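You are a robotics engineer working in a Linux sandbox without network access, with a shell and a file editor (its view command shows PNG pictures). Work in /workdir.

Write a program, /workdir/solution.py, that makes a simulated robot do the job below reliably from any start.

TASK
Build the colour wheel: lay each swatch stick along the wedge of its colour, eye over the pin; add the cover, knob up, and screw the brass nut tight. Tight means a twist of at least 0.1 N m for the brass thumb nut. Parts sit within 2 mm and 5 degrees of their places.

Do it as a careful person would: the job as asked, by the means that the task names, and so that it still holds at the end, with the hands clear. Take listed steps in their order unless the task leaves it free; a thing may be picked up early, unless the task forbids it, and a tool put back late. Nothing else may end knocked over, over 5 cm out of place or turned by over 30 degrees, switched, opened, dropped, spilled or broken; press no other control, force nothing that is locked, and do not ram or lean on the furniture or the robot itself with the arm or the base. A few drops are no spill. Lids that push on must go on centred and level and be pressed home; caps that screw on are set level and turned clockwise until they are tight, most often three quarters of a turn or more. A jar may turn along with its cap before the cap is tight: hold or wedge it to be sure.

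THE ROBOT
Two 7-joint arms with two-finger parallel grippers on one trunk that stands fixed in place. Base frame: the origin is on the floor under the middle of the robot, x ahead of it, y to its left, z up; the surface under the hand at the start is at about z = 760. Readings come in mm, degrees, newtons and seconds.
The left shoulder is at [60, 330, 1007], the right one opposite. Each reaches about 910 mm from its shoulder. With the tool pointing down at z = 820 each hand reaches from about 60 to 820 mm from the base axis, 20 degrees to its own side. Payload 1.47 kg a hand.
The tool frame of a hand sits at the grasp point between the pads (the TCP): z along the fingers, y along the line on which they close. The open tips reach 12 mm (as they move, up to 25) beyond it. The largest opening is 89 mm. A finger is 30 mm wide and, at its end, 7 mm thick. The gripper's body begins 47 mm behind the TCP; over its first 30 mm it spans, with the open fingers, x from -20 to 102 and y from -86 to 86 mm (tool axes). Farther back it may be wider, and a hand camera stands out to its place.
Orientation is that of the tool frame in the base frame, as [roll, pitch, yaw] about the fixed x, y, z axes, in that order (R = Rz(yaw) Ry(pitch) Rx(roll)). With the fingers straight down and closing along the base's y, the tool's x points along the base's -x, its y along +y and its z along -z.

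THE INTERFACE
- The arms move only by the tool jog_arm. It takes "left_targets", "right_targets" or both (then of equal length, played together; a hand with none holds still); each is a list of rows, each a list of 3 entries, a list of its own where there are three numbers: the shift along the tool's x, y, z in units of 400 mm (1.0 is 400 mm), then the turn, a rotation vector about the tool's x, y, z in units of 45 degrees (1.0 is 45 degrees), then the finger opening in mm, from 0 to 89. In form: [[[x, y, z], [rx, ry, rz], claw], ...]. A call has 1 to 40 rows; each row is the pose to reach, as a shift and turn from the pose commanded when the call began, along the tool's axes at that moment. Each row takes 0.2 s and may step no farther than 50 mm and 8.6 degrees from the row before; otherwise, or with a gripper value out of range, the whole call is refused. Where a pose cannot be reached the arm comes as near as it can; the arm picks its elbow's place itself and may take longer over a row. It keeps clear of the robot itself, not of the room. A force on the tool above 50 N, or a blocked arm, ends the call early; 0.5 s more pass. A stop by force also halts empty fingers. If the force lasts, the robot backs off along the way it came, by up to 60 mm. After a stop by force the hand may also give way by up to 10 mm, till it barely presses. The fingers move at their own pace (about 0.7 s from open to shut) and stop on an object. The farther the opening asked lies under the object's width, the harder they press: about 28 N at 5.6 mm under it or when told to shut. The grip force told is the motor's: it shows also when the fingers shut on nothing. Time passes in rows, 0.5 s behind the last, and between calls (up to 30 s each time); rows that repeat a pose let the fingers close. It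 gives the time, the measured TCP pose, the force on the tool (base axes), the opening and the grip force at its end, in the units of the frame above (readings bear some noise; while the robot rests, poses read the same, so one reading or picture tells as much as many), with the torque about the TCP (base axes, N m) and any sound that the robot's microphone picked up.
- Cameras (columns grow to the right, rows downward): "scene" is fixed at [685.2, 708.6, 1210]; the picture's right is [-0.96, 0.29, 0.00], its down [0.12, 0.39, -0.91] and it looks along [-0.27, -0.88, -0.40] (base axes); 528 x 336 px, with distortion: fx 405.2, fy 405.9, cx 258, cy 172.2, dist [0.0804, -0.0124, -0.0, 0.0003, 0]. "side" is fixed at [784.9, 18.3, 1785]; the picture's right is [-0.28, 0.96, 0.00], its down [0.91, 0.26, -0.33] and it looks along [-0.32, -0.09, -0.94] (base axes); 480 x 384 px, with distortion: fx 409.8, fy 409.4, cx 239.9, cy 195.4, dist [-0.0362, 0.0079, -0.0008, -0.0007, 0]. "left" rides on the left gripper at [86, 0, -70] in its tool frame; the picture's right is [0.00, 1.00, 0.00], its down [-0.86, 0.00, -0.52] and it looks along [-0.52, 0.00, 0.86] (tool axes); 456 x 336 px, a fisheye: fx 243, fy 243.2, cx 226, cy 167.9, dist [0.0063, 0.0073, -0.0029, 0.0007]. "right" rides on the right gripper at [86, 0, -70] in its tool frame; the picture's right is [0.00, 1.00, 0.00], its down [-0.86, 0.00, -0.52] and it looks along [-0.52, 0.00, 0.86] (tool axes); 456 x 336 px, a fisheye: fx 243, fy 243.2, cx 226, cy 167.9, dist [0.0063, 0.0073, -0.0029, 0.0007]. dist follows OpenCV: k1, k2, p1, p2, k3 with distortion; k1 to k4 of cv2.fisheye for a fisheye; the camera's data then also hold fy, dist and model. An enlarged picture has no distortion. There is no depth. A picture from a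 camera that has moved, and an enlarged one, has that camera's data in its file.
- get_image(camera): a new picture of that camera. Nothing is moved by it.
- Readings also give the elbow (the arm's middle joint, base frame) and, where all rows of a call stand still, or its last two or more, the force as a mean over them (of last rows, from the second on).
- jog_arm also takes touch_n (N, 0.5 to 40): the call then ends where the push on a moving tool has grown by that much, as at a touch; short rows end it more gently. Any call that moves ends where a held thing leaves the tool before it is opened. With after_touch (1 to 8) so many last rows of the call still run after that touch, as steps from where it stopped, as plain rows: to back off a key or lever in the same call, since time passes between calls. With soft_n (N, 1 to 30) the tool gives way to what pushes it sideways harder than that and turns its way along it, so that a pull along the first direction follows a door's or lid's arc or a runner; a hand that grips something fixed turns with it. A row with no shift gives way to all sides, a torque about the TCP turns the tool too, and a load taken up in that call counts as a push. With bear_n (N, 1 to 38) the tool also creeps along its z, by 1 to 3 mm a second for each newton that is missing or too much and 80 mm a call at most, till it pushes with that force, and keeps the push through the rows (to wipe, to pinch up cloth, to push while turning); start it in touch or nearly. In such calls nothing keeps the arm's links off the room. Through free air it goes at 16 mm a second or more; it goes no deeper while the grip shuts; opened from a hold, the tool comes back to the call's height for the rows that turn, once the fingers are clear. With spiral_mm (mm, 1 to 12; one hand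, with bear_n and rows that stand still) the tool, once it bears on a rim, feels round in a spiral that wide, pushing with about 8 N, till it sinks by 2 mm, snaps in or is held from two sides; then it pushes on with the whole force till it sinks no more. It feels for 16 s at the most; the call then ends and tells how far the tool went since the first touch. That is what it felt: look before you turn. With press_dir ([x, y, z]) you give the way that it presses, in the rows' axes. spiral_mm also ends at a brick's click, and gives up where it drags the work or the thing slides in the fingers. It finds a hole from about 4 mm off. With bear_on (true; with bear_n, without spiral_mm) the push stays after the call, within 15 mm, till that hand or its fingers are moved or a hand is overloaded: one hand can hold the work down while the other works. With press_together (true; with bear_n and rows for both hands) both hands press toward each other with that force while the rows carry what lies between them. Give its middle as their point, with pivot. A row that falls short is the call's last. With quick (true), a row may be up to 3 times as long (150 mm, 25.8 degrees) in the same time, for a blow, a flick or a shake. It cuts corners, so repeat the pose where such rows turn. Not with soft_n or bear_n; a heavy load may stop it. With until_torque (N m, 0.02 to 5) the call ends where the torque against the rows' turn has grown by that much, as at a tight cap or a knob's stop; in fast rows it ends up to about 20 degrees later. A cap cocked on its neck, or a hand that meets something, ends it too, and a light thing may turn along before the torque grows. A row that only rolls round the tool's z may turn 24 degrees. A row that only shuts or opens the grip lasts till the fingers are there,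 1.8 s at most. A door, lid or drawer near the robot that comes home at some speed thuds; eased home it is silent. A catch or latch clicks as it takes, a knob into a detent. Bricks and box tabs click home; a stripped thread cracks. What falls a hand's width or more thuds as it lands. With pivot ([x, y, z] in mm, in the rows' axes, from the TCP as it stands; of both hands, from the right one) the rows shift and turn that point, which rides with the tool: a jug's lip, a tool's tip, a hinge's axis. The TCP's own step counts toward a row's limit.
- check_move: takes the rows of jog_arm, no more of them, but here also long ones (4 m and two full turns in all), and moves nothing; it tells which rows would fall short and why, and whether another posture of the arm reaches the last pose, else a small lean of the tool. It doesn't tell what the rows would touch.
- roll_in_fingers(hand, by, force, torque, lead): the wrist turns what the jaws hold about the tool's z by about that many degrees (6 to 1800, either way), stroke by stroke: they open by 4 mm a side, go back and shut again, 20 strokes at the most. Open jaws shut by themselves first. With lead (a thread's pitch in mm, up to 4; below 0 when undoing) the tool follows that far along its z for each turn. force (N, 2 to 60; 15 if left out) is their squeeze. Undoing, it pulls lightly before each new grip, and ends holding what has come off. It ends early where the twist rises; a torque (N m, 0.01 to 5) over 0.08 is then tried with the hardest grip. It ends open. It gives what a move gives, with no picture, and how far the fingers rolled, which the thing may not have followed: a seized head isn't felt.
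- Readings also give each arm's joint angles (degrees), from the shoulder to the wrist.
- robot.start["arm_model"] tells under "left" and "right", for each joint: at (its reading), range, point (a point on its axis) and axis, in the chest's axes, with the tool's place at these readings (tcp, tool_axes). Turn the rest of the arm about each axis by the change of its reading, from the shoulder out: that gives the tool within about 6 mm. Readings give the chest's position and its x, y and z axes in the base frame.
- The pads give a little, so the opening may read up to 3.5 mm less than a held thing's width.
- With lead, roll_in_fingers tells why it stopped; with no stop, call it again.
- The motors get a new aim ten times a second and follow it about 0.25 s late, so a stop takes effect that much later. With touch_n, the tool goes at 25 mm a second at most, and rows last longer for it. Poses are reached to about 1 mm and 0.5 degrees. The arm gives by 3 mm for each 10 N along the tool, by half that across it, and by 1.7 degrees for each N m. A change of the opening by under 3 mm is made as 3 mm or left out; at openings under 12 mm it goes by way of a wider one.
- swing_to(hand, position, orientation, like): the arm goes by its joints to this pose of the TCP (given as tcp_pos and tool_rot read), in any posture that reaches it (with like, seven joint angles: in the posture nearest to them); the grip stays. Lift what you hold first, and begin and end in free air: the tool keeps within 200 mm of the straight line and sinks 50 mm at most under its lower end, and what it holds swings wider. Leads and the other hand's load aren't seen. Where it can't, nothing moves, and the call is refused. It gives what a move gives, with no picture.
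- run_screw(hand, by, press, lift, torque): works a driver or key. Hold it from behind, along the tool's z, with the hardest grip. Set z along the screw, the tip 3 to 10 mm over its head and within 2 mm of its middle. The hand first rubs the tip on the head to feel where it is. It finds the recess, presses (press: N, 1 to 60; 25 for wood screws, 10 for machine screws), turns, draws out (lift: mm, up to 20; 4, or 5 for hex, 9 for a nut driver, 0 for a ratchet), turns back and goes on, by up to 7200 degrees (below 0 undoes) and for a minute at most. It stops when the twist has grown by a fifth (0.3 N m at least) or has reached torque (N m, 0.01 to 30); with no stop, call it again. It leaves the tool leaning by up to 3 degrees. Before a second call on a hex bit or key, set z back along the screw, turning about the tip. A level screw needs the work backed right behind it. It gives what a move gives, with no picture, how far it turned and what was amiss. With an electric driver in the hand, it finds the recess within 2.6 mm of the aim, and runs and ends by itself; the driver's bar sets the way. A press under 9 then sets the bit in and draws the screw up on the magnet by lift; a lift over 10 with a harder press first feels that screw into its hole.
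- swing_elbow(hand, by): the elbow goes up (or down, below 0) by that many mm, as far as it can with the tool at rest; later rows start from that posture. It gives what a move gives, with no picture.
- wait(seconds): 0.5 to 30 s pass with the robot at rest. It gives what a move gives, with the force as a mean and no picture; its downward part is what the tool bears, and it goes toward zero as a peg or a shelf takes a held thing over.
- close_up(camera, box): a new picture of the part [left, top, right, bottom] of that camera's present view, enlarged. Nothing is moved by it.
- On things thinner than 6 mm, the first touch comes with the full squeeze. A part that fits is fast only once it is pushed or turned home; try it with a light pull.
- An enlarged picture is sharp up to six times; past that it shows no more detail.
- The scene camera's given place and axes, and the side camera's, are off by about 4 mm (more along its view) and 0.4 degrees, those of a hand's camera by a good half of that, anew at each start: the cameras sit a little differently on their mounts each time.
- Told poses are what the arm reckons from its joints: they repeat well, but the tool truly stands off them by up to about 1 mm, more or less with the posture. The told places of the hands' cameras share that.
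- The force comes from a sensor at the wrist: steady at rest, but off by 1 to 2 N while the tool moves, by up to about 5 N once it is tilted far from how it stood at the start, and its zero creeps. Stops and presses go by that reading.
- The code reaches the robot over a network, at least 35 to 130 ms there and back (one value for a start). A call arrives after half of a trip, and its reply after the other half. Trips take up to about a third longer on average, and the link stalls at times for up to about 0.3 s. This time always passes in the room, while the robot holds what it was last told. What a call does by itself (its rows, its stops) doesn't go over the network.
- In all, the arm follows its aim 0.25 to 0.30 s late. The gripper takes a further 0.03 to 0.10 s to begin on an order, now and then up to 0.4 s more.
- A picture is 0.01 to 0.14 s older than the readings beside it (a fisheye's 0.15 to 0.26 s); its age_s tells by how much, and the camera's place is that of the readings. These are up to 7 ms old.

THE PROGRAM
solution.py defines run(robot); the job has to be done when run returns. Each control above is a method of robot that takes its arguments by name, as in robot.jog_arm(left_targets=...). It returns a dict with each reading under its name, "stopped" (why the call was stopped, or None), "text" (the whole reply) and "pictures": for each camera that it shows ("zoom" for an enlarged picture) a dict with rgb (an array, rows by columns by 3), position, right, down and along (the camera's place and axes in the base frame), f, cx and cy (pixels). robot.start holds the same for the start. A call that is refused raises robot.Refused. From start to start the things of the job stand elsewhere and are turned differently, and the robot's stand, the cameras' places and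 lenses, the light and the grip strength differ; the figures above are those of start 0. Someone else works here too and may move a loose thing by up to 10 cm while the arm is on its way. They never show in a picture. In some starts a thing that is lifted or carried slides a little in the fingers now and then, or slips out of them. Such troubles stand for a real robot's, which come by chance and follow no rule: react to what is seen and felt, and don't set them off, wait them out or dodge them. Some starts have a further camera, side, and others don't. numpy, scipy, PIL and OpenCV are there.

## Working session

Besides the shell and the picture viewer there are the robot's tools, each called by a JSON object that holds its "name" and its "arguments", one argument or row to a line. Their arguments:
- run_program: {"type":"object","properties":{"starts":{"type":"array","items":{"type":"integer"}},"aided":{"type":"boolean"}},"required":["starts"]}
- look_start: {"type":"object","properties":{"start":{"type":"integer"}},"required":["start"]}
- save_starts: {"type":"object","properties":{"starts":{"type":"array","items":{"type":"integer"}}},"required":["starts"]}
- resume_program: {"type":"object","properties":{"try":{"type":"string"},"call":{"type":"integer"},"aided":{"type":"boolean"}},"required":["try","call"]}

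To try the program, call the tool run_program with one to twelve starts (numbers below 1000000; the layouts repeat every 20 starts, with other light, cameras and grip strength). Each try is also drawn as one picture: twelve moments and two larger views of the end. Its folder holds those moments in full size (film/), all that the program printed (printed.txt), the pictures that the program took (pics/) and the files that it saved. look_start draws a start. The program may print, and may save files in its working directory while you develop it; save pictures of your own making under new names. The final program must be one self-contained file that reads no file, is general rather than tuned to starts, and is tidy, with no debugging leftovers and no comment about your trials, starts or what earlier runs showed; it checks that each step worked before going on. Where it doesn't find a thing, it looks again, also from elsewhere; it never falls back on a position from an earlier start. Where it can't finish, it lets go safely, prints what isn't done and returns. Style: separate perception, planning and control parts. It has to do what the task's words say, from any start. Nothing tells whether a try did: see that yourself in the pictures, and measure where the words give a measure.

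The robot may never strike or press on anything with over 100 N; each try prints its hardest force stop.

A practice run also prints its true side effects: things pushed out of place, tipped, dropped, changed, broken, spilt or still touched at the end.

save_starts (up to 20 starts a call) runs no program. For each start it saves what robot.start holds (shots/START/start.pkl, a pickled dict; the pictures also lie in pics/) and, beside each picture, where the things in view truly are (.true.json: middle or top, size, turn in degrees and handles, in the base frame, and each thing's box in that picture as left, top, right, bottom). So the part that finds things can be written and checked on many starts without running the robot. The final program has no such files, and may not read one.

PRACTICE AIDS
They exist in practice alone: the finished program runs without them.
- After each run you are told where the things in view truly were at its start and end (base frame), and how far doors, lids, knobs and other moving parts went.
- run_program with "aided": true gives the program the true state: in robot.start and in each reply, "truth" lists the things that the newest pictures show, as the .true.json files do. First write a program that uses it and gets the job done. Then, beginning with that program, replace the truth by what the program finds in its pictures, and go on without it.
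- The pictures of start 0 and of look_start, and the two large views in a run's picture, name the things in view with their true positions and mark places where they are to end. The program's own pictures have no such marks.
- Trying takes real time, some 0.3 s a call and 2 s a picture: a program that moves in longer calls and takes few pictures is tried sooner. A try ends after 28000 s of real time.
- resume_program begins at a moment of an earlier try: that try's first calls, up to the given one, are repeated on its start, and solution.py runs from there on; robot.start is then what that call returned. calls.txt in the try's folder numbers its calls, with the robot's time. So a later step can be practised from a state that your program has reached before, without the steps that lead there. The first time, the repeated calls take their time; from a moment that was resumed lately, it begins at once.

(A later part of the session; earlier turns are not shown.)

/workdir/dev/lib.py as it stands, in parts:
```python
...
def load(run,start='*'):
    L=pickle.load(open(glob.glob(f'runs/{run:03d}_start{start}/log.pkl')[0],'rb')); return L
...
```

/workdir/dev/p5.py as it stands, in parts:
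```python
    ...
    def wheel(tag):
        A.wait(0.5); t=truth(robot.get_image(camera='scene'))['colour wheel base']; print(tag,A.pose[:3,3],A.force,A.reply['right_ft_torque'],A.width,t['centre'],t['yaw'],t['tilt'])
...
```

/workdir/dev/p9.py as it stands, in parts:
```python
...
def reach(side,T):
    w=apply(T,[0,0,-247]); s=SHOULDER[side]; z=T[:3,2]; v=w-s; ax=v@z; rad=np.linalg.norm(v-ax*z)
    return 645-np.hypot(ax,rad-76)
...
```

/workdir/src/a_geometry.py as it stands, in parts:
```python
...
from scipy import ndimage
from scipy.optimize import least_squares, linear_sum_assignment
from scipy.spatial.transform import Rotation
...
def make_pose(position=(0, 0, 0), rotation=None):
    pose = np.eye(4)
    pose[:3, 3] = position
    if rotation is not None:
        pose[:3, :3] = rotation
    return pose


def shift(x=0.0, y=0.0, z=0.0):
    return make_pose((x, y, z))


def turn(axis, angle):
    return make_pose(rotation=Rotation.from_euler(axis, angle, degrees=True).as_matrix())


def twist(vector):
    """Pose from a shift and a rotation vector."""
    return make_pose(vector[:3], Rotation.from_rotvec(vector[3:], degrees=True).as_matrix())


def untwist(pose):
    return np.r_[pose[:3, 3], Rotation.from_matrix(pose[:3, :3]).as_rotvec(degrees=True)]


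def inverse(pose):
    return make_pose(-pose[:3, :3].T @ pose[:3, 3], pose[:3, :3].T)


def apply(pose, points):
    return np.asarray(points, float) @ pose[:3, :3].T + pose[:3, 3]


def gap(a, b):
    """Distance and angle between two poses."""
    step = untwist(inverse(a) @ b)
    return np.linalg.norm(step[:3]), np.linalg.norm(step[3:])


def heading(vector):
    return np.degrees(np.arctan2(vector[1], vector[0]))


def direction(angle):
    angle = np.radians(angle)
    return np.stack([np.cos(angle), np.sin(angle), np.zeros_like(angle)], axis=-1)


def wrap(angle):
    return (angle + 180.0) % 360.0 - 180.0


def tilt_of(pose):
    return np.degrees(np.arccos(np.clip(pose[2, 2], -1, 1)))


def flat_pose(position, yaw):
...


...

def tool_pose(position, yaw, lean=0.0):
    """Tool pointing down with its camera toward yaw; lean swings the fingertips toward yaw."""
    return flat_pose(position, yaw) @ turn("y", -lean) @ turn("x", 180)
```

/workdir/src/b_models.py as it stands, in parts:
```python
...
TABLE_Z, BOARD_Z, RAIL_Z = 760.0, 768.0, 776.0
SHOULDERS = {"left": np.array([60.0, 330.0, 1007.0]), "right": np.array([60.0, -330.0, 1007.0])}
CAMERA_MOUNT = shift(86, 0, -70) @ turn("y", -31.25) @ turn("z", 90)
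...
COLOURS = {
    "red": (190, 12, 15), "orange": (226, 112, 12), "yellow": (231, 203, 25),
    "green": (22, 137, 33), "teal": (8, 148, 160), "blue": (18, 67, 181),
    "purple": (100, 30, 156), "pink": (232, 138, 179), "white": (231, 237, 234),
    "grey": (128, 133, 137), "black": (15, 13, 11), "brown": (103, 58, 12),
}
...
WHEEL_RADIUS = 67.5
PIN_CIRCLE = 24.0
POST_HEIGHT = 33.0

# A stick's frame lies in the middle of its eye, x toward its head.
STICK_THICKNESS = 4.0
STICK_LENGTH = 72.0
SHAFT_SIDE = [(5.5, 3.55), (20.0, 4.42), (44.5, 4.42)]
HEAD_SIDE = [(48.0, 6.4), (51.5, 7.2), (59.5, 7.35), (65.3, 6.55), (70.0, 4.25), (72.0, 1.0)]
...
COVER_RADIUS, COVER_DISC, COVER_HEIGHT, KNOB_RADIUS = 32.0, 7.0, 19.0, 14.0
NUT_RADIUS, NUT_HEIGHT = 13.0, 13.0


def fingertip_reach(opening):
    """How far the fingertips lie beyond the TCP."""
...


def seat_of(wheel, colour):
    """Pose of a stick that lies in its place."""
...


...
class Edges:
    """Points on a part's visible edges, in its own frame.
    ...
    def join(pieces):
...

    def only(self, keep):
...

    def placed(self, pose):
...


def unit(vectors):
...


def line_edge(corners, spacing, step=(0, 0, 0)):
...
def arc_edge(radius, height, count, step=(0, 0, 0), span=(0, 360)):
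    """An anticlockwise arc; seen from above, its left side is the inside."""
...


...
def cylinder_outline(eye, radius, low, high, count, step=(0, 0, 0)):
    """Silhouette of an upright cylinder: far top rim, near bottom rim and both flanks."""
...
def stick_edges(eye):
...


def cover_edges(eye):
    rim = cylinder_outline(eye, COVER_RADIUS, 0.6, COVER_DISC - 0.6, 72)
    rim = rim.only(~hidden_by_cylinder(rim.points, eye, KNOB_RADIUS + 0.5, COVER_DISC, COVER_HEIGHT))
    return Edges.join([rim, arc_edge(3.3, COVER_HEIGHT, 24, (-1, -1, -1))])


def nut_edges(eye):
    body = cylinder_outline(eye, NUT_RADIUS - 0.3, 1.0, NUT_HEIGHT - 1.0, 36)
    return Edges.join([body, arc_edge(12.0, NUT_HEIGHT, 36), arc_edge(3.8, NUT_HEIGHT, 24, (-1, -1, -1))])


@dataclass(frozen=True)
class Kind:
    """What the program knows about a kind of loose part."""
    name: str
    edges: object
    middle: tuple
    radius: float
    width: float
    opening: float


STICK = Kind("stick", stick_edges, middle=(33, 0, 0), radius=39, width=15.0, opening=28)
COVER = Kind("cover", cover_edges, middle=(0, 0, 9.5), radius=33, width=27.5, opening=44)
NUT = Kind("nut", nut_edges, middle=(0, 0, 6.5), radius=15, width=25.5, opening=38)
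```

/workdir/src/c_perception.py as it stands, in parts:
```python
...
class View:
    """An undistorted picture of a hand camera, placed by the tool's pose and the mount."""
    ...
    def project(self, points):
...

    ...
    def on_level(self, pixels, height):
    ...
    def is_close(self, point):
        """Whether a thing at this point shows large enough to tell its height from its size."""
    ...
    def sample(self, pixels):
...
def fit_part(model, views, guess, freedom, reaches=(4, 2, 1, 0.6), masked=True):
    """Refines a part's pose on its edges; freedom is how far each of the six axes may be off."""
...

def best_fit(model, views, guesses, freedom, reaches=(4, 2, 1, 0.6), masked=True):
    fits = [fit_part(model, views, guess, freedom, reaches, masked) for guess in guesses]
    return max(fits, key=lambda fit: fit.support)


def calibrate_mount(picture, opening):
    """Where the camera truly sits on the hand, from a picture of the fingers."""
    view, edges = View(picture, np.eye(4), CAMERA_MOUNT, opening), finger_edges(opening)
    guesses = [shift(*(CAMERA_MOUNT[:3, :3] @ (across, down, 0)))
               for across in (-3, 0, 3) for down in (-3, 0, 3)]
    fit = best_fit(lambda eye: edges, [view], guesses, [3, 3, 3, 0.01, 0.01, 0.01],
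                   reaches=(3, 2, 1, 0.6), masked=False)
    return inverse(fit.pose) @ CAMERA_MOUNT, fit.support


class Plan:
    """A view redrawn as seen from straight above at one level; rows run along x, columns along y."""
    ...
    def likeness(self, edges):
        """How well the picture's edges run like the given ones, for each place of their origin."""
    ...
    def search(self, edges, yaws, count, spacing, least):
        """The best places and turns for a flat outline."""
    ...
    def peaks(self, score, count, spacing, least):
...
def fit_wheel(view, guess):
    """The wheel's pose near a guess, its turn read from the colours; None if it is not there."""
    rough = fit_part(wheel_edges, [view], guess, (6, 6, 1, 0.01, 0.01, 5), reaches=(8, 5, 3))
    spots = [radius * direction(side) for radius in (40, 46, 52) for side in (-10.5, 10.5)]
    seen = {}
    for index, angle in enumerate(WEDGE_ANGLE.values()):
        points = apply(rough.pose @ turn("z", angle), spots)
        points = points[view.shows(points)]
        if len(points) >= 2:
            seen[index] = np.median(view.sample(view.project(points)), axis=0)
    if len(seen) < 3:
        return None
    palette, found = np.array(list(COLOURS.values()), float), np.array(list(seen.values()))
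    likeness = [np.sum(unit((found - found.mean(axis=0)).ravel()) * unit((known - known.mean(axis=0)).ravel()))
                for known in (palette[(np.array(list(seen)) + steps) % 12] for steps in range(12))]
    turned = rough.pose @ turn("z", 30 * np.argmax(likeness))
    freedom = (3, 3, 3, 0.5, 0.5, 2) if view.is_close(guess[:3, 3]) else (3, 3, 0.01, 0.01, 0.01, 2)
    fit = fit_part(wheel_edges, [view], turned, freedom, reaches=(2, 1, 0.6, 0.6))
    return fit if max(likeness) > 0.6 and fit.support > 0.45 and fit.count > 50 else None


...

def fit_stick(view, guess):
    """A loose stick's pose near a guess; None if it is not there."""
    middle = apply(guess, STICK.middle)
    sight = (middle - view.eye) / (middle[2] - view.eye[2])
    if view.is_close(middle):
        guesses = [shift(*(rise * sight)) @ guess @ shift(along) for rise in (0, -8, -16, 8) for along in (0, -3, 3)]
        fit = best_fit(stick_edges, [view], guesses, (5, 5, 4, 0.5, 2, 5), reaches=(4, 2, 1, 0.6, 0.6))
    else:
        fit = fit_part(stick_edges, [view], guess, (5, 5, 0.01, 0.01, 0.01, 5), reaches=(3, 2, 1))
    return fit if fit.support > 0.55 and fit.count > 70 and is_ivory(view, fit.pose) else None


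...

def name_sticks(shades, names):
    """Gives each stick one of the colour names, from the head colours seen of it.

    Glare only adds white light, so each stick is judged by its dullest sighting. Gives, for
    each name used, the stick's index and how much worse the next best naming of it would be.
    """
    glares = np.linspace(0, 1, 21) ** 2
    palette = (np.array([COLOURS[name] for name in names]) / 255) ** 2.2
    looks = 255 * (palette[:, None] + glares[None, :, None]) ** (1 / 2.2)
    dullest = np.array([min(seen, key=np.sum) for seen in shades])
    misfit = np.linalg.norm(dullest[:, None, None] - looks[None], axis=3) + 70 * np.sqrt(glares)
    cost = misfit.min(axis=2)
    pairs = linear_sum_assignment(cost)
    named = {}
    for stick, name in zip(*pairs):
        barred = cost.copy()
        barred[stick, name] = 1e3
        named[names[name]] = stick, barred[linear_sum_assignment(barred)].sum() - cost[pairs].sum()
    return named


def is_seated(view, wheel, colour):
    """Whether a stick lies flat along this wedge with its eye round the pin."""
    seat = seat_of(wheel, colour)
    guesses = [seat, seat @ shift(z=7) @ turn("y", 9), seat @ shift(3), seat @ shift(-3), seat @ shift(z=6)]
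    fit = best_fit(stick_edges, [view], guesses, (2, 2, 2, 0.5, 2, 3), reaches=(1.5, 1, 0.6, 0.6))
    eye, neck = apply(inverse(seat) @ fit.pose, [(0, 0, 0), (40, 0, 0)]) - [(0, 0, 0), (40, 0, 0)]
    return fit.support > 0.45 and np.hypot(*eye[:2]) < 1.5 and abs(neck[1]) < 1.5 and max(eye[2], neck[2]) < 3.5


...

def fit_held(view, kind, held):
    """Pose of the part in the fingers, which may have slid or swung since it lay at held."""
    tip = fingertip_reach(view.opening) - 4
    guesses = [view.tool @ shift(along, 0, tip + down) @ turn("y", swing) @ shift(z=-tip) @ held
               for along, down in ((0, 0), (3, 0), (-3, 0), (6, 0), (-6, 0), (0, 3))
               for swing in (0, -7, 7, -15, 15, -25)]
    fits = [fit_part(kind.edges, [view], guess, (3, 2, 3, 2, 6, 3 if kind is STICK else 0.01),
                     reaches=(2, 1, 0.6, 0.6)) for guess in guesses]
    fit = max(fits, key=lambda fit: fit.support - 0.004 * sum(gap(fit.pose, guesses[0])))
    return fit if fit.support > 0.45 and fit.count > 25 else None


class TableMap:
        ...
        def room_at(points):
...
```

View /workdir/tmp/a.png

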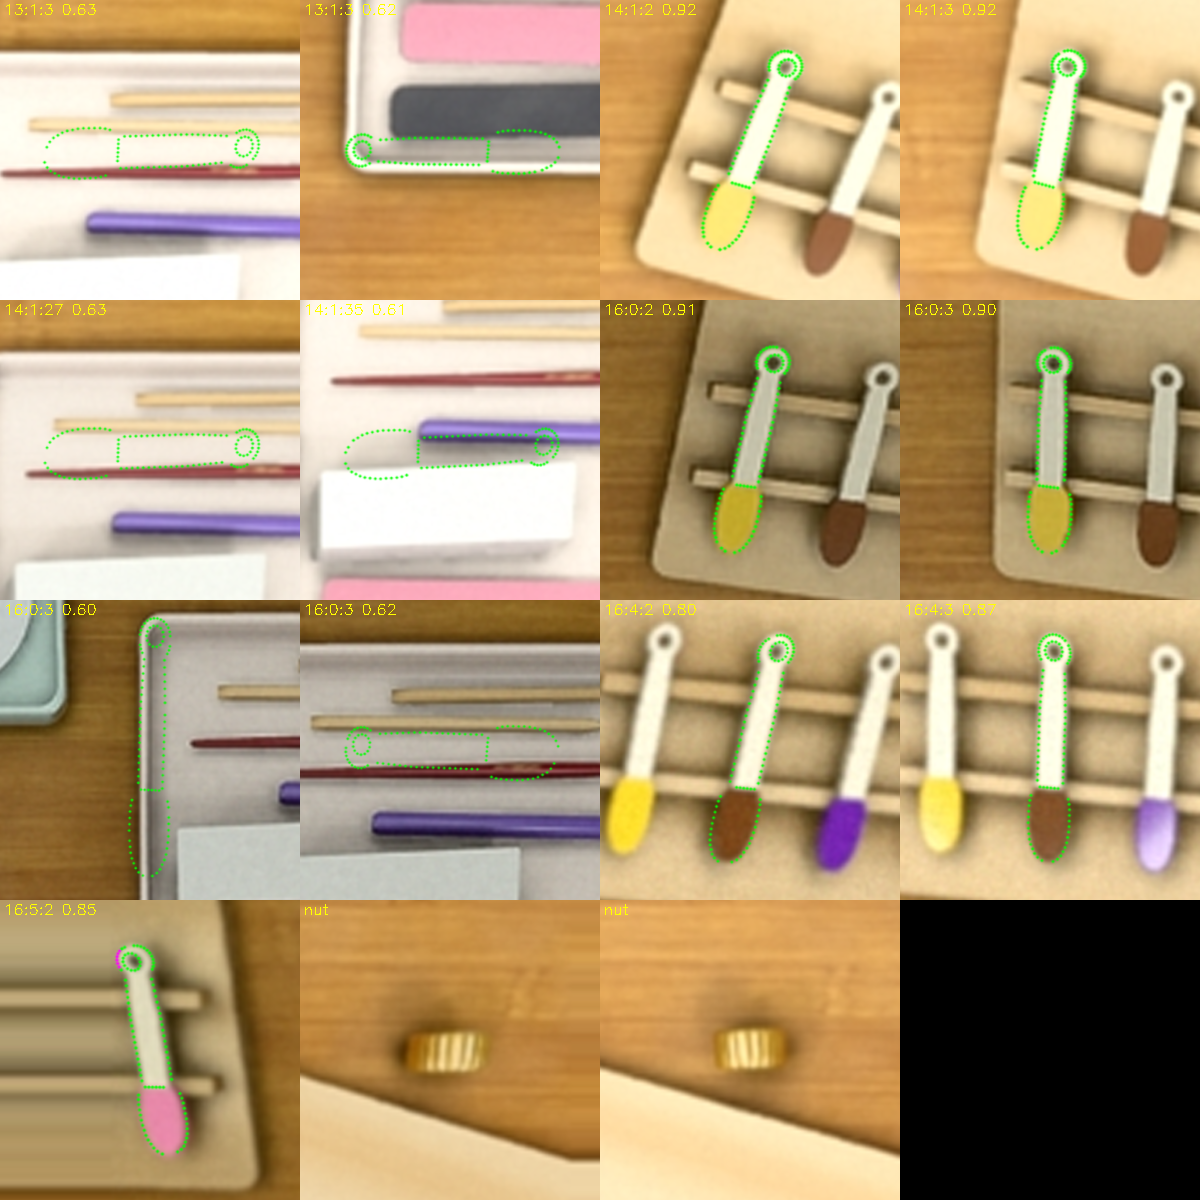

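```bash
cd /workdir && mkdir -p old && cp -r src old/src_v1 && python - <<'E'
def edit(p, *pairs):
    s=open(p).read()
    for a,b in pairs:
        if isinstance(a,tuple):
            i=s.index(a[0]); j=s.index(a[1],i) if a[1] else len(s); s=s[:i]+b+s[j:]
        else:
            assert s.count(a)==1,(p,a,s.count(a)); s=s.replace(a,b)
    open(p,'w').write(s)
edit('src/a_geometry.py',("from scipy.optimize import least_squares, linear_sum_assignment","from scipy.optimize import linear_sum_assignment"),
("def tool_pose(",'''def turned_about(pose, point, rotation):
    """The pose after a rotation, given in its own axes, about a point in its own frame."""
    return pose @ shift(*point) @ rotation @ shift(*-np.asarray(point, float))


def tool_pose('''))
edit('src/b_models.py',
("POST_HEIGHT = 33.0\n","POST_HEIGHT = 33.0\nHEADS_RADIUS = 96.0\n"),
("STICK_LENGTH = 72.0\n",""),
("NUT_RADIUS, NUT_HEIGHT = 13.0, 13.0\n","NUT_RADIUS, NUT_HEIGHT = 13.0, 13.0\nNUT_SEAT = STICK_THICKNESS + COVER_HEIGHT\nNUT_FLIP = shift(z=NUT_HEIGHT) @ turn(\"x\", 180)\n"),
("def cover_edges(eye):",'''def covered_stick_edges(eye):
    edges = stick_edges(eye)
    return edges.only(edges.points[:, 0] > 16)


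def cover_edges(eye):'''),
(("def nut_edges(eye):",None),'''def nut_edges(eye):
    """The nut is alike on both faces; seen edge on, it shows neither."""
    if eye[2] < NUT_HEIGHT / 2:
        return nut_edges(apply(NUT_FLIP, eye)).placed(NUT_FLIP)
    body = cylinder_outline(eye, NUT_RADIUS - 0.3, 1.0, NUT_HEIGHT - 1.0, 36)
    face = arc_edge(12.0, NUT_HEIGHT, 36)
    if shows_face(eye, NUT_HEIGHT, 15):
        return Edges.join([body, face, arc_edge(3.8, NUT_HEIGHT, 24, (-1, -1, -1))])
    rims = Edges.join([face, arc_edge(12.0, 0, 36)])
    return Edges.join([body.only(body.tangents[:, 2] != 0), rims.only(rims.points[:, :2] @ eye[:2] > 0)])


def shows_face(eye, height, angle):
    """Whether the eye stands more than this angle above a level face round the z axis."""
    return eye[2] - height > np.tan(np.radians(angle)) * np.hypot(eye[0], eye[1])


def patch(xs, ys, height):
    return np.array([(x, y, height) for x in xs for y in ys], float)


def disc(radius, height):
    rings = np.linspace(radius, 1, int(radius / 4) + 2)
    return np.vstack([arc_edge(ring, height, int(2 * ring) + 2).points for ring in rings])


# Points on the tops of things, in their own frames, which the fingers have to keep clear of.
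STICK_TOP = np.vstack([patch(range(-5, 48, 3), (-4.5, 0, 4.5), 2), patch(range(48, 73, 3), (-7, 0, 7), 2)])
RAILS_TOP = patch((12, 15, 18, 44.5, 47.5, 50.5), range(-21, 22, 3), -2)
COVER_TOP = np.vstack([disc(COVER_RADIUS, COVER_DISC), disc(KNOB_RADIUS, COVER_HEIGHT)])
PIN_AND_GUIDES = np.vstack([patch((-1.5, 1.5), (-1.5, 1.5), 6), patch((31, 34.5, 38), (-8, -6, 6, 8), 2.5)])
WHEEL_TOP = np.vstack([disc(WHEEL_RADIUS, 0), disc(3, POST_HEIGHT)]
                      + [apply(seat_of(np.eye(4), colour), PIN_AND_GUIDES) for colour in COLOURS])


@dataclass(frozen=True)
class Kind:
    """What the program knows about a kind of loose part."""
    name: str
    edges: object
    middle: tuple
    underside: float
    radius: float
    width: float
    least_width: float
    opening: float


STICK = Kind("stick", stick_edges, (33, 0, 0), underside=-2, radius=39, width=15.0, least_width=7, opening=28)
COVER = Kind("cover", cover_edges, (0, 0, 9.5), underside=0, radius=33, width=27.5, least_width=24, opening=44)
NUT = Kind("nut", nut_edges, (0, 0, 6.5), underside=0, radius=15, width=25.5, least_width=22, opening=38)
'''))
edit('src/c_perception.py',
(("def best_fit(","def calibrate_mount"),'''def best_fit(model, views, guesses, freedom, reaches=(4, 2, 1, 0.6), masked=True):
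    """The best supported fit; of many guesses, only those that begin well are followed up."""
    if len(guesses) > 9:
        trials = [fit_part(model, views, guess, freedom, reaches[:2], masked) for guess in guesses]
        guesses = [trial.pose for trial in sorted(trials, key=lambda trial: -trial.support)[:4]]
        reaches = reaches[1:]
    fits = [fit_part(model, views, guess, freedom, reaches, masked) for guess in guesses]
    return max(fits, key=lambda fit: fit.support)


'''),
('''    return fit if max(likeness) > 0.6 and fit.support > 0.45 and fit.count > 50 else None''',
'''    sure = max(likeness) > (0.3 if np.argmax(likeness) == 0 else 0.6)
    return fit if sure and fit.support > 0.45 and fit.count > 50 else None'''),
(("def fit_stick(view, guess):","def name_sticks"),'''def sight_line(view, point):
    """The step along the view's line of sight through a point that rises by 1 mm."""
    return (point - view.eye) / (point[2] - view.eye[2])


def fit_stick(views, guess, fallen=False):
    """A loose stick's pose near a guess from the first view; None if it is not there.

    A fallen stick may lie at any height and tipped toward either end.
    """
    middle = apply(guess, STICK.middle)
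    sight, close = sight_line(views[0], middle), views[0].is_close(middle)
    if not close:
        guesses = [shift(*(rise * sight)) @ guess for rise in (0, -13)]
        fit = best_fit(stick_edges, views, guesses, (5, 5, 0.01, 0.01, 0.01, 5), reaches=(3, 2, 1))
    elif fallen:
        guesses = [shift(*((height - middle[2]) * sight)) @ turned_about(levelled_stick(guess), STICK.middle, pitch)
                   for height in (762, 770, 778, 786, 794) for pitch in (turn("y", tip) for tip in (0, -14, 14, -28, 28))]
        fit = best_fit(stick_edges, views, guesses, (5, 5, 5, 3, 7, 5), reaches=(4, 2.5, 1.5, 1, 0.6, 0.6))
    else:
        guesses = [guess @ shift(along) for along in (0, -3, 3)]
        fit = best_fit(stick_edges, views, guesses, (5, 5, 4, 0.5, 2, 5), reaches=(4, 2, 1, 0.6, 0.6))
    found = fit.support > (0.55 if close else 0.67) and fit.count > 70 * len(views)
    return fit if found and is_ivory(views[0], fit.pose) else None


def levelled_stick(stick):
    return flat_pose(apply(stick, STICK.middle), heading(stick[:3, 0])) @ shift(*-np.array(STICK.middle))


def is_ivory(view, stick):
    shaft = apply(stick, [(u, 0, 2) for u in np.arange(10.0, 42.0, 2.0)])
    red, green, blue = np.median(view.sample(view.project(shaft)), axis=0)
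    return 0.66 * red < blue < 1.05 * red and 0.8 * red < green < 1.15 * red


def find_sticks(view, known=()):
    """The sticks in a view, but for the known ones."""
    close = view.is_close(view.on_level(view.centre, RAIL_Z))
    outline = stick_edges(np.array([33.0, 0, 1e4])).placed(shift(-33))
    found = []
    for _, pose in Plan(view, RAIL_Z + 2).search(outline, range(0, 360, 4), 30, 6, 0.5 if close else 0.58):
        for guess in (pose @ shift(-33), pose @ turn("z", 180) @ shift(-33))[:1 + close]:
            taken = [*known, *(fit.pose for fit in found if fit.support > 0.75)]
            if not any(same_stick(guess, other) for other in taken):
                fit = fit_stick([view], guess, fallen=True)
                if fit and not any(same_stick(fit.pose, other) for other in taken):
                    found.append(fit)
    return found


def same_stick(first, second):
    first, second = levelled_stick(first), levelled_stick(second)
    along, across, _ = apply(inverse(second) @ first, STICK.middle) - STICK.middle
    return abs(along) < 45 and abs(across) < 9 and abs(first[:3, 0] @ second[:3, 0]) > 0.96


'''),
(("def is_seated(","def fit_held"),'''def is_at_seat(stick, seat):
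    """Whether a stick's pose is flat along its wedge, with the eye round the pin."""
    marks = np.array([(0, 0, 0), (40, 0, 0)])
    eye, neck = apply(inverse(seat) @ stick, marks) - marks
    return np.hypot(*eye[:2]) < 1.5 and abs(neck[1]) < 1.5 and max(eye[2], neck[2]) < 3.5


def is_seated(view, wheel, colour, covered=False):
    seat = seat_of(wheel, colour)
    guesses = [seat, seat @ shift(3), seat @ shift(-3)]
    if covered:
        fit = best_fit(covered_stick_edges, [view], guesses, (2, 2, 0.1, 0.1, 0.1, 1), reaches=(1.5, 1, 0.6, 0.6))
    else:
        guesses += [seat @ shift(z=7) @ turn("y", 9), seat @ shift(z=6)]
        fit = best_fit(stick_edges, [view], guesses, (2, 2, 2, 0.5, 2, 3), reaches=(1.5, 1, 0.6, 0.6))
    return fit.support > 0.45 and is_at_seat(fit.pose, seat)


NUT_ON_RIM = Edges.join([line_edge([(x, -11, 0), (x, 11, 0)], 1.0) for x in (-6.3, 6.3)]
                        + [line_edge([(-4, y, 0), (4, y, 0)], 2.0) for y in range(-8, 9, 2)])


def round_candidates(view, kind):
    """Places in a view that may be the middle of the cover or the nut, each with a score."""
    if kind is COVER:
        places = []
        for height in (BOARD_Z + COVER_DISC, BOARD_Z + 26):
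            plan = Plan(view, height)
            score = plan.likeness(Edges.join([arc_edge(radius, 0, 72) for radius in (31.7, 30.7)]))
            places += [(score[cell], plan.points[cell] + [0, 0, 2.5]) for cell in plan.peaks(score, 3, 10, 0.4)]
        return places
    plan = Plan(view, BOARD_Z + NUT_HEIGHT - 2)
    level = np.log(plan.image + 8)
    hole = ndimage.gaussian_filter(level[..., 0], 2)
    face = ndimage.gaussian_filter(level[..., 0], 6)
    yellow = ndimage.gaussian_filter(level[..., 1] - level[..., 2], 6) > 0.2
    flat = plan.likeness(Edges.join([arc_edge(12, 0, 36), arc_edge(3.6, 0, 24)])) + np.clip(face - hole, -0.5, 0.4)
    on_rim = np.max([plan.likeness(NUT_ON_RIM.placed(turn("z", yaw))) for yaw in range(0, 180, 10)], axis=0)
    score = np.maximum(flat, on_rim) * yellow
    return [(score[cell], plan.points[cell] - [0, 0, 6.5]) for cell in plan.peaks(score, 4, 10, 0.45)]


def fit_round(views, kind, middle):
    """Pose of the cover or the nut near a place in the first view, however it is tipped; None if not there."""
    tips = (14, 32) if kind is COVER else (27, 58, 90)
    postures = [np.eye(4)] + [turn("z", way) @ turn("y", tip) for tip in tips for way in range(0, 360, 30)]
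    sight = sight_line(views[0], middle)
    guesses = [shift(*(middle + rise * sight)) @ posture @ shift(*-np.array(kind.middle))
               for rise in (0, -7, 10) for posture in postures]
    fit = best_fit(kind.edges, views, guesses, (6, 6, 5, 12, 12, 0.01), reaches=(5, 3, 2, 1, 0.6, 0.6))
    if tilt_of(fit.pose) > 90:
        fit.pose = fit.pose @ NUT_FLIP
    return fit if fit.support > 0.55 and looks_like(views[0], kind, fit.pose) else None


def looks_like(view, kind, pose):
    """Whether the thing at this pose has the dark bore of its kind, or the nut's brass rim."""
    def colours(edges):
        return view.sample(view.project(apply(pose, edges.points)))

    top, eye = 2 * kind.middle[2], apply(inverse(pose), view.eye)
    if shows_face(eye, top, 35):
        bore, face = (np.median(colours(arc_edge(radius, top, 16)), axis=0) for radius in (2.0, 8.0))
        return bore.sum() < 0.8 * face.sum() and (face[2] < 0.85 * face[0] if kind is NUT else face[2] > 0.6 * face[0])
    rim = colours(arc_edge(NUT_RADIUS, NUT_HEIGHT / 2, 40, span=heading(eye) + np.array([-45, 45])))
    return kind is NUT and np.median(rim[:, 2] / (rim[:, 0] + 1)) < 0.7 and rim[:, 1].std() > 0.08 * rim[:, 1].mean()


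def height_on_post(view, wheel, kind):
    """How far above the plate the cover or the nut sits level on the post; None if it does not."""
    heights = (4, 7, 10) if kind is COVER else (23, 26, 29, 32)
    guesses = [wheel @ shift(z=height) for height in heights]
    fit = best_fit(kind.edges, [view], guesses, (1, 1, 3, 3, 3, 0.01), reaches=(2, 1, 0.6, 0.6))
    place = inverse(wheel) @ fit.pose
    if fit.support < 0.45 or np.hypot(*place[:2, 3]) > 2 or tilt_of(place) > 8:
        return None
    if kind is NUT:
        face, cover = (np.median(view.sample(view.project(apply(pose, edges.points))), axis=0) for pose, edges in
                       ((fit.pose, arc_edge(8, NUT_HEIGHT, 24)), (wheel, arc_edge(27, 11, 24))))
        if face[2] / face[0] > 0.88 * cover[2] / cover[0]:
            return None
    return place[2, 3]


'''))
E
cat > src/d_planning.py <<'E'


# ======================================================================================
# Planning
# ======================================================================================

SIDES = ("right", "left")
CARRY_Z = 827.0


@dataclass
class Pick:
    """A way to take a part that lies at a pose.

    The grasp is the tool's pose in the part's frame. The fingers go down open till they reach
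    it or touch something; they may stop short of it by the margin.
    """
    side: str
    part: np.ndarray
    grasp: np.ndarray
    opening: float
    margin: float
    cost: float

    @property
    def tool(self):
        return self.part @ self.grasp


# ---- Reach ---------------------------------------------------------------------------

def outward(side, point):
    return heading(np.asarray(point)[:3] - SHOULDERS[side])


def nearest_side(point):
    return min(SIDES, key=lambda side: np.linalg.norm((SHOULDERS[side] - point[:3])[:2]))


def roll_of(side, tool):
    """How far the hand's camera is turned from pointing away from the shoulder."""
    wrist = apply(tool, (0, 0, -247))
    return wrap(heading(tool[:3, 1]) + 90 - outward(side, wrist))


def lean_of(tool):
    """How far the fingertips are swung toward the camera's side."""
    return np.degrees(np.arctan2(tool[2, 0], -tool[2, 2]))


def slack_of(side, tool):
    """How far the arm is from being fully stretched."""
    wrist = apply(tool, (0, 0, -247)) - SHOULDERS[side]
    along = wrist @ tool[:3, 2]
    return 645 - np.hypot(along, np.linalg.norm(wrist - along * tool[:3, 2]) - 76)


def in_reach(side, tool, roll=105, slack=8):
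    return (abs(roll_of(side, tool)) <= roll
            and min(slack_of(side, tool), slack_of(side, shift(z=55) @ tool)) >= slack)


# ---- Poses and paths in free air -----------------------------------------------------

def finger_corners(tool, opening):
    tip = fingertip_reach(opening)
    return apply(tool, [(x, y, tip) for x in (-15, 15) for y in (-opening / 2 - 7.5, opening / 2 + 7.5)])


def raised_to(tool, height):
    """The tool pose lifted, where needed, till its fingertips are at this height."""
    return shift(z=max(0.0, height - finger_corners(tool, 28)[:, 2].min())) @ tool


def viewing_pose(side, point, height, lean=20.0, offset=(0, 0, 0)):
    """Tool pose with the camera over a point and off by an offset, or as near as the arm reaches."""
    yaw = outward(side, point)
    for back in range(0, 400, 10):
        tool = tool_pose((0, 0, 0), yaw, min(lean + back / 4, max(lean, 32)))
        eye = np.asarray(point) + offset + [0, 0, height] - back * direction(yaw)
        tool[:3, 3] = eye - tool[:3, :3] @ CAMERA_MOUNT[:3, 3]
        if slack_of(side, tool) > 12:
            break
    return tool


def survey_pose(x, y, height=1180.0):
    tool = tool_pose((0, 0, 0), 0, 15)
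    return shift(*((x, y, height) - tool[:3, :3] @ CAMERA_MOUNT[:3, 3])) @ tool


def parking_pose(side):
    position = (440, 560 if side == "left" else -580, 1020)
    return tool_pose(position, outward(side, position), 0)


def path_through(poses, pace, swing):
    """Poses in even steps of at most pace mm and swing degrees, from the first on through the rest."""
    path = []
    for start, end in zip(poses, poses[1:]):
        step = untwist(inverse(start) @ end)
        count = int(max(1, np.ceil(np.linalg.norm(step[:3]) / pace), np.ceil(np.linalg.norm(step[3:]) / swing)))
        path += [start @ twist(step * k / count) for k in range(1, count + 1)]
    return path


def route(side, start, target, height):
    """Waypoints up to a safe height, across without winding up the wrist, and down to the target."""
    first, last = raised_to(start, height), raised_to(target, height)
    if abs(roll_of(side, last) - roll_of(side, first)) < 130:
        return [first, last, target]
    middle = (first[:3, 3] + last[:3, 3]) / 2
    return [first, raised_to(tool_pose(middle, outward(side, middle), 15), height), last, target]


# ---- Grasps --------------------------------------------------------------------------

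def pinch(tip, yaw, lean, width):
    """Tool pose with the middle of its fingertips at a point, once they are shut on this width."""
    return tool_pose(tip, yaw, lean) @ shift(z=-fingertip_reach(width))


def round_grasp(height, yaw, lean, width):
    """Grasp of an upright round thing with the fingers' low corner at this height.

    A leaning hand takes it nearer to that corner, so as to cover more of it.
    """
    corner = flat_pose((0, 0, height), yaw) @ turn("y", -lean) @ shift(min(9.0, 0.4 * lean))
    rise = (15 - min(9.0, 0.4 * lean)) * np.sin(np.radians(lean))
    return pinch(corner[:3, 3] + [0, 0, rise], yaw, lean, width)


def crowding(tool, opening, obstacles):
    """How deep the open fingers would sink into the obstacles, which are points on their tops."""
    x, y, z = apply(inverse(tool), obstacles).T
    beside, depth = np.abs(y) - opening / 2, fingertip_reach(opening) - z
    by_tips = depth[(np.abs(x) < 16) & (beside < 8.5)]
    by_knuckles = depth[(np.abs(x) < 17) & (beside < 25)] - 17
    return max(by_tips.max(initial=-99), by_knuckles.max(initial=-99))


def with_tries(picks, tried):
    """The picks, the best first; those like tool poses tried before count as worse."""
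    for pick in picks:
        pick.cost += sum(160 for tool in tried if np.all(np.less(gap(tool, pick.tool), (5, 5))))
    return sorted(picks, key=lambda pick: pick.cost)


# ---- Sticks --------------------------------------------------------------------------

def lies_on_rails(stick):
    return tilt_of(stick) < 3 and abs(apply(stick, STICK.middle)[2] - RAIL_Z - 2) < 2


def stick_grasps(stick):
    """Tool poses on a stick, each with how much deeper it feels for the ground, and its cost.

    On the rails, the head has room under it. Elsewhere the fingers' low corner goes down to
    the stick's underside, a little beyond the spot that they pinch.
    """
    if lies_on_rails(stick):
        yield stick @ pinch((55.5, 0, -2.0), 180, 15, STICK.width), 0.0, 0.0
        yield stick @ pinch((55.5, 0, -1.5), 180, 22, STICK.width), 0.0, 60.0
    styles = ((0, 19), (0, 28), (0, 5), (6, 15), (12, 7.5), (18, 5), (25, 3.4))
    for spot, facing, (lean, beyond) in itertools.product((57, 24, 0), (180, 0), styles):
        yaw, probe = heading(stick[:3, 0]) + facing, 1.0 if lean else 3.0
        corner = apply(stick, (spot, 0, 0)) - beyond * direction(yaw) - [0, 0, 1.7 + probe]
        tool = pinch(corner, yaw, lean, STICK.width) @ shift(15)
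        yield tool, probe, 150 + 3 * lean + abs(spot - 40) / 2 + (40 if beyond == 28 or (lean, beyond) == (0, 5) else 0)


def stick_picks(stick, obstacles, tried):
    """All ways to take a stick, the best first."""
    obstacles = obstacles[np.linalg.norm(obstacles - apply(stick, STICK.middle), axis=1) < 100]
    picks = []
    for tool, probe, cost in stick_grasps(stick):
        for opening, extra in ((STICK.opening, 0), (20, 40)):
            sunk = crowding(tool, opening, obstacles) - probe
            if sunk < 1.5:
                cost += extra + 50 * max(0.0, sunk)
                picks += [Pick(side, stick, inverse(stick) @ tool, opening, probe + 2, cost)
                          for side in SIDES if in_reach(side, tool, roll=145)]
                break
    return with_tries(picks, tried)


def suits_seat(grasp):
    """Whether a hand that holds a stick like this sees its eye and keeps clear of the wheel."""
    return (grasp[0, 0] < -0.7 and lean_of(grasp) > -15 and grasp[0, 3] > 25
            and crowding(seat_of(np.eye(4), "red") @ grasp, STICK.width, WHEEL_TOP) < -0.4)


def laying_cost(pick, seat):
    tool = seat @ pick.grasp
    return pick.cost + abs(roll_of(pick.side, tool)) / 2 if in_reach(pick.side, tool, roll=100) else np.inf


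def next_stick(wheel, picks, busy_side):
    """The colour to lay next and how to take it; None if no wedge of these sticks is within reach.

    The picks are listed by colour, and all suit the seat.
    """
    options = [(laying_cost(pick, seat_of(wheel, colour)) + 200 * (pick.side != busy_side), colour, pick)
               for colour in picks for pick in picks[colour]]
    cost, colour, pick = min(options, key=lambda option: option[0], default=(np.inf, None, None))
    return (colour, pick) if np.isfinite(cost) else None


def best_wheel_turn(wheel, picks):
    """The turn of the wheel that brings most wedges of these sticks within easy reach, if any."""
    def worth(angle):
        total = 0.0
        for colour in picks:
            seats = [seat_of(wheel @ turn("z", angle + error), colour) for error in (-5, 5)]
            cost = max(min((laying_cost(pick, seat) for pick in picks[colour]), default=np.inf) for seat in seats)
            total += 1 / (1 + cost / 300)
        return total

    worths = {angle: worth(angle) for angle in range(-170, 181, 10)}
    angle = max(worths, key=lambda angle: worths[angle] * (1 - abs(angle) / 4000))
    return angle if worths[angle] > 0 else None


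def can_lay(wheel, side, grasp, margin=0.0):
    """Whether this hand reaches a stick's seat once the wedge is turned toward it."""
    facing = flat_pose(wheel[:3, 3], outward(side, wheel[:3, 3]) + 180) @ shift(PIN_CIRCLE, 0, 2)
    return in_reach(side, facing @ grasp, slack=20 + margin)


# ---- The wheel -----------------------------------------------------------------------

def screwing_sides(wheel, slack=8):
    """The hands that can stand upright over the post, the nearer one first."""
    tool = tool_pose(apply(wheel, (0, 0, 50)), 0)
    return sorted((side for side in SIDES if slack_of(side, tool) >= slack), key=lambda side: -slack_of(side, tool))


def wheel_suits(wheel, picks, margin=0.0):
    """Whether the nut can be screwed here, and each stick that can be taken laid."""
    return bool(screwing_sides(wheel, 8 + margin)) and all(
        any(can_lay(wheel, pick.side, pick.grasp, margin) for pick in ways) for ways in picks.values() if ways)


def free_wheel_place(wheel, room_at, suits):
    """The nearest place on the bare table that suits and that the wheel can be slid to, if any."""
    steps = patch(range(-180, 181, 5), range(-180, 181, 5), 0)
    paths = wheel[:3, 3] + steps[:, None] * np.linspace(0, 1, 12)[:, None]
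    room = room_at(paths)
    steps = steps[(room.min(axis=1) >= WHEEL_RADIUS + 1) & (room[:, -1] >= WHEEL_RADIUS + 3)]
    costs = np.linalg.norm(steps, axis=1) - np.minimum(room_at(wheel[:3, 3] + steps), 90)
    return next((shift(*step) @ wheel for step in steps[np.argsort(costs)] if suits(shift(*step) @ wheel)), None)


def wheel_pick(wheel, target, lowest, width):
    """How to take the wheel by its post, with the fingers above the given height over its plate."""
    angle = wrap(heading(target[:3, 0]) - heading(wheel[:3, 0]))
    for lean in range(0, 41, 5):
        for side in sorted(SIDES, key=lambda side: side != nearest_side(wheel[:3, 3])):
            yaw = outward(side, wheel[:3, 3]) - angle / 2 - heading(wheel[:3, 0])
            grasp = round_grasp(lowest, yaw, lean, width)
            if all(in_reach(side, pose @ grasp, slack=4) for pose in (wheel, target)):
                return Pick(side, wheel, grasp, width + 16, 3.0, lean)
    return None


# ---- The cover and the nut -----------------------------------------------------------

def round_picks(kind, part, obstacles, room_at, tried):
    """All ways to take the cover by its knob or the nut by its rim, the best first."""
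    middle = apply(part, kind.middle)
    obstacles = obstacles[np.linalg.norm(obstacles - middle, axis=1) < 80]
    on_table = kind is NUT and lowest_point(part) < BOARD_Z - 4 and not 6 < tilt_of(part) < 80
    poses = [part, part @ NUT_FLIP] if kind is NUT and tilt_of(part) > 45 else [part]
    picks = []
    for pose, yaw, lean in itertools.product(poses, range(0, 360, 10), range(0, 96 if kind is NUT else 46, 5)):
        posture = pose @ tool_pose((0, 0, 0), yaw, lean)
        if not -6 < lean_of(posture) < 48 or abs(posture[2, 1]) > 0.35:
            continue
        for shallow, grasp in enumerate(round_grasps(kind, yaw, lean)):
            tool = pose @ grasp
            corners = finger_corners(tool, kind.opening)
            floor = TABLE_Z if on_table and has_room(corners, room_at) else BOARD_Z
            if corners[:, 2].min() >= floor + 1 and crowding(tool, kind.opening, obstacles) < -0.5:
                cost = lean + abs(lean_of(tool)) / 4 + 3 * shallow + 40 * abs(tool[2, 1])
                picks += [Pick(side, pose, grasp, kind.opening, 3.0, cost + abs(roll_of(side, tool)) / 8)
                          for side in SIDES if in_reach(side, tool, roll=130)]
                break
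    return with_tries(picks, tried)


def round_grasps(kind, yaw, lean):
    """Grasps of the cover's knob or the nut's rim from one direction, the deepest first."""
    if kind is COVER:
        return [round_grasp(COVER_DISC + 1.2, yaw, lean, kind.width)]
    middle = pinch(kind.middle, yaw, lean, kind.width) @ shift(min(9.0, 0.4 * lean, 9.0 - (lean - 45) / 5))
    least = 3 * np.sin(np.radians(lean)) - 1.6
    return [middle @ shift(z=depth) for depth in np.arange(4.5, least, -1.0)]


def lowest_point(nut):
    tilt = np.radians(tilt_of(nut))
    return apply(nut, NUT.middle)[2] - NUT_HEIGHT / 2 * abs(np.cos(tilt)) - NUT_RADIUS * np.sin(tilt)


def has_room(corners, room_at):
    """Whether the table is bare under both fingers."""
    shares = np.linspace(0, 1, 7)[:, None]
    return all(room_at(corners[k] + shares * (corners[k + 2] - corners[k])).min() >= 4 for k in (0, 1))


def post_target(pick, seat):
    """The pose on the seat to which the hand can bring a round part; None if it cannot."""
    target = flat_pose(seat[:3, 3], outward(pick.side, seat[:3, 3]) - heading(pick.grasp[:3, 1]) - 90)
    reached = lean_of(pick.grasp) < 46 and in_reach(pick.side, shift(z=20) @ target @ pick.grasp)
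    return target if reached else None


def upright_on(seat, part):
    """The part's pose on a seat's axis, reached with the least turning."""
    return seat @ turn("z", heading((inverse(seat) @ part)[:3, 0]))


# ---- Setting things aside ------------------------------------------------------------

def aside_pose(kind, pick, takers, wheel, room_at):
    """Tool pose that sets a part on the bare table, where one of the takers can take it from above.

    Where the hand cannot lean far enough to hold it level, it is left to tip over by itself.
    """
    lean = lean_of(pick.grasp)
    grasp = turned_about(np.eye(4), kind.middle, make_pose(rotation=Rotation.from_rotvec(
        (np.clip(lean, 0, 45) - lean) * pick.grasp[:3, 1], degrees=True).as_matrix())) @ pick.grasp
    places = patch(range(400, 860, 15), range(-760, 600, 15), TABLE_Z - kind.underside)
    clearance = kind.radius + 22
    free = (room_at(places) >= clearance) & (np.linalg.norm(places - wheel[:3, 3], axis=1) > HEADS_RADIUS + clearance)
    distances = np.linalg.norm(places - pick.part[:3, 3], axis=1) + np.linalg.norm(places - wheel[:3, 3], axis=1)
    for place in places[free][np.argsort(distances[free])]:
        for taker, roll in itertools.product(takers, (0, 40, -40, 80, -80)):
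            yaw = outward(taker, place) + roll
            if not in_reach(taker, pinch(place - 24 * direction(yaw), yaw, 0, kind.width), slack=25):
                continue
            for part_yaw in [yaw + 180] if kind is STICK else [yaw - heading(grasp[:3, 1]) - 90]:
                tool = flat_pose(place, part_yaw) @ shift(-kind.middle[0]) @ grasp
                if in_reach(pick.side, tool, roll=115):
                    return tool
    return None
E
cat > src/e_control.py <<'E'


# ======================================================================================
# Control
# ======================================================================================

class Setback(Exception):
    """A step went wrong; a fresh look at the table may show how to go on."""


class Arm:
    """One arm with its gripper and its camera."""
    EASY_JOINTS = [0, 20, 0, 100, 0, 60, 0]

    def __init__(self, robot, side):
        self.robot, self.side = robot, side
        self.lens = robot.start["pictures"][side]
        self.mount, self.calibrated = CAMERA_MOUNT, False
        self.opening = 89.0
        self.read(robot.start)

    def read(self, reply):
        def reading(name):
            return np.array(reply[f"{self.side}_{name}"], float)

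        rotation = Rotation.from_euler("xyz", reading("tool_rot"), degrees=True).as_matrix()
        self.pose = make_pose(reading("tcp_pos"), rotation)
        self.width, self.joints = float(reading("width")), reading("joint angles")
        self.force, self.torque = reading("wrist_force"), reading("ft_torque")
        return reply

    # ---- Moving ----------------------------------------------------------------------

    def rows(self, poses):
        steps = (untwist(inverse(self.pose) @ pose) for pose in poses)
        return {f"{self.side}_targets": [[(step[:3] / 400).tolist(), (step[3:] / 45).tolist(), self.opening]
                                         for step in steps]}

    def move(self, *targets, opening=None, pace=40.0, swing=7.5, rest=2, **options):
        """Goes through the targets in straight lines; gives why the move was cut short, or None."""
        if opening is not None:
            self.opening = float(opening)
        path = path_through([self.pose, *targets], pace, swing)
        path += path[-1:] * rest
        while path:
            reply = self.read(self.robot.jog_arm(**self.rows(path[:40]), **options))
            if reply["stopped"]:
                return reply["stopped"]
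            if np.any(np.greater(gap(self.pose, path[:40][-1]), (6, 4))):
                return "the pose is out of reach"
            path = path[40:] and path_through([self.pose, path[40]], pace, swing) + path[41:]
        return None

    def go(self, *targets, **options):
        """A move through free air, which nothing should stop."""
        stopped = self.move(*targets, **options)
        if stopped:
            raise Setback(f"the {self.side} arm was stopped: {stopped}")

    def travel(self, target, height=850.0, **options):
        self.go(*route(self.side, self.pose, target, height), **options)

    def lower(self, *targets, force):
        """Goes slowly toward the last target till it touches; gives how far above it the hand stopped."""
        self.move(*targets, pace=4.0, rest=1, touch_n=force)
        return self.pose[2, 3] - targets[-1][2, 3]

    def set_fingers(self, opening):
        self.move(self.pose, opening=opening, rest=3)

    def centre_wrist(self):
        self.move(self.pose @ turn("z", -self.joints[6] / 2), self.pose @ turn("z", -self.joints[6]), swing=15)

    def is_wound_up(self):
        """Whether the joints have drifted toward the ends of their ranges."""
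        return np.abs(self.joints[[0, 2, 4]]).max() > 125 or self.joints[1] < -15

    def unwind(self, target):
        """Goes to the target, high in free air, with the joints in the middle of their ranges."""
        orientation = Rotation.from_matrix(target[:3, :3]).as_euler("xyz", degrees=True)
        joints = [outward(self.side, target[:3, 3]), *self.EASY_JOINTS[1:]]
        self.read(self.robot.swing_to(hand=self.side, position=target[:3, 3].tolist(),
                                      orientation=orientation.tolist(), like=joints))

    # ---- Looking ---------------------------------------------------------------------

    def picture(self, box):
        return self.robot.close_up(camera=self.side, box=[int(edge) for edge in box])["pictures"]["zoom"]

    def look_wide(self):
        return View(self.picture((96, 0, 356, 205)), self.pose, self.mount, self.width)

    def look(self, point, radius):
        """An enlarged view of what lies within a radius round a point."""
        local = apply(inverse(self.pose @ self.mount), point)
        off_axis = np.arctan2(np.hypot(*local[:2]), local[2])
        middle = (self.lens["cx"], self.lens["cy"]) + self.lens["f"] * off_axis * unit(local[:2])
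        half = np.clip(self.lens["f"] * np.arctan(radius / np.linalg.norm(local)), 30, 140)
        middle = np.clip(middle, half, np.array(self.lens["rgb"].shape[1::-1]) - half)
        return View(self.picture((*(middle - half), *(middle + half))), self.pose, self.mount, self.width)

    def calibrate(self):
        """Measures the camera's mount against the fingers, with the table behind them."""
        self.set_fingers(50)
        mount, support = calibrate_mount(self.picture((146, 165, 306, 275)), self.width)
        if support > 0.6:
            self.mount, self.calibrated = mount, True
E
grep -h "joint angles" runs/010_start0/printed.txt | head -1 | cut -c1-10; python - <<'E'
import pickle
for s in (0,3,7):
    d=pickle.load(open(f'/workdir/shots/{s}/start.pkl','rb')); print(d['left_joint angles'],d['right_joint angles'],d['left_tcp_pos'],d['right_tcp_pos']); print(d['arm_model']['right']['joints'][0] if 'joints' in d['arm_model']['right'] else d['arm_model']['right'])
E
grep -h -o "joint angles[^]]*]" runs/0{09,10,11}*/printed.txt | head; head -1 runs/009_start0/printed.txt
```

```text
['clock: 3
[42.2, -14.0, -4.1, 112.2, -1.0, 81.7, -141.6] [-90.4, -27.3, 76.3, 108.6, 27.0, 79.6, 159.0] [382.9, 82.7, 1084.9] [521.9, -326.7, 1032.3]
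{'at': [-90.45, -27.32, 76.3, 108.61, 27.02, 79.57, 158.99], 'range': [[-175.0, 175.0], [-116.0, 118.0], [-175.0, 175.0], [-3.0, 181.0], [-175.0, 175.0], [-95.0, 178.0], [-175.0, 175.0]], 'point': [[60.0, -330.0, 0.0], [60.0, -330.0, 0.0], [61.0, -195.5, 260.3], [112.0, -207.0, 266.0], [450.6, -299.6, 272.1], [450.6, -299.6, 272.1], [521.7, -326.8, 175.2]], 'axis': [[0.0, 0.0, 1.0], [1.0, -0.0078, 0.0], [0.0036, 0.4589, 0.8885], [0.2435, 0.8613, -0.4459], [0.9181, -0.353, -0.1805], [0.359, 0.9333, 0.001], [0.0009, 0.0007, -1.0]], 'slides': [False, False, False, False, False, False, False], 'tcp': [521.8, -326.7, 25.4], 'tool_axes': [[-1.0, 0.0005, -0.0009], [0.0005, 1.0, 0.0007], [0.0009, 0.0007, -1.0]]}
[60.3, -20.0, -20.7, 111.9, -7.0, 87.0, -139.0] [-55.0, -15.4, 7.7, 119.5, 2.1, 75.8, 131.9] [373.7, 116.4, 1111.0] [336.9, -619.2, 1047.6]
{'at': [-54.96, -15.42, 7.66, 119.48, 2.1, 75.82, 131.88], 'range': [[-175.0, 175.0], [-116.0, 118.0], [-175.0, 175.0], [-3.0, 181.0], [-175.0, 175.0], [-95.0, 178.0], [-175.0, 175.0]], 'point': [[60.0, -330.0, 0.0], [60.0, -330.0, 0.0], [15.3, -266.2, 282.5], [49.8, -303.3, 296.3], [286.4, -562.6, 287.4], [286.4, -562.6, 287.4], [337.1, -619.2, 190.4]], 'axis': [[0.0, 0.0, 1.0], [0.8188, 0.5741, 0.0], [-0.1527, 0.2177, 0.964], [0.7377, 0.6742, -0.0354], [0.6476, -0.7215, -0.2451], [0.7442, 0.6679, 0.0001], [0.0, 0.0001, -1.0]], 'slides': [False, False, False, False, False, False, False], 'tcp': [337.2, -619.2, 40.6], 'tool_axes': [[-1.0, -0.0005, 0.0], [-0.0005, 1.0, 0.0001], [0.0, 0.0001, -1.0]]}
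[37.9, -21.8, -15.9, 124.4, -5.7, 76.5, -155.6] [63.6, -31.6, -24.9, 119.6, -12.7, 89.6, -137.8] [412.4, 209.0, 1047.2] [351.7, -172.5, 1108.0]
{'at': [63.6, -31.63, -24.85, 119.59, -12.73, 89.59, -137.84], 'range': [[-175.0, 175.0], [-116.0, 118.0], [-175.0, 175.0], [-3.0, 181.0], [-175.0, 175.0], [-95.0, 178.0], [-175.0, 175.0]], 'point': [[60.0, -330.0, 0.0], [60.0, -330.0, 0.0], [-8.3, -467.7, 249.5], [29.5, -441.1, 274.4], [295.2, -223.6, 347.8], [295.2, -223.6, 347.8], [351.5, -172.5, 250.8]], 'axis': [[0.0, 0.0, 1.0], [-0.8957, 0.4446, 0.0], [-0.2332, -0.4698, 0.8514], [-0.6537, 0.724, 0.2205], [0.7412, 0.6712, -0.0065], [-0.6713, 0.7412, 0.0], [0.0004, 0.0004, -1.0]], 'slides': [False, False, False, False, False, False, False], 'tcp': [351.6, -172.5, 101.0], 'tool_axes': [[-1.0, -0.0001, -0.0004], [-0.0001, 1.0, 0.0004], [0.0004, 0.0004, -1.0]]}
joint angles: [25.2, 20.1, -0.6, 113.9, 0.5, 46.3, 144.3]
joint angles: [32.1, 20.5, -8.0, 113.9, 4.5, 46.1, 141.9]
joint angles: [34.5, 20.4, -10.4, 114.7, 5.4, 45.0, 141.7]
joint angles: [23.4, 20.0, 1.3, 114.9, -0.5, 44.8, 66.8]
joint angles: [-33.4, -18.3, 36.1, 135.4, 17.5, 29.4, -8.8]
joint angles: [26.1, 20.0, -1.4, 114.9, 0.9, 44.8, 84.1]
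[-28.2  35.3  59.6 111.9 -37.7  54.6 -10. ]
```

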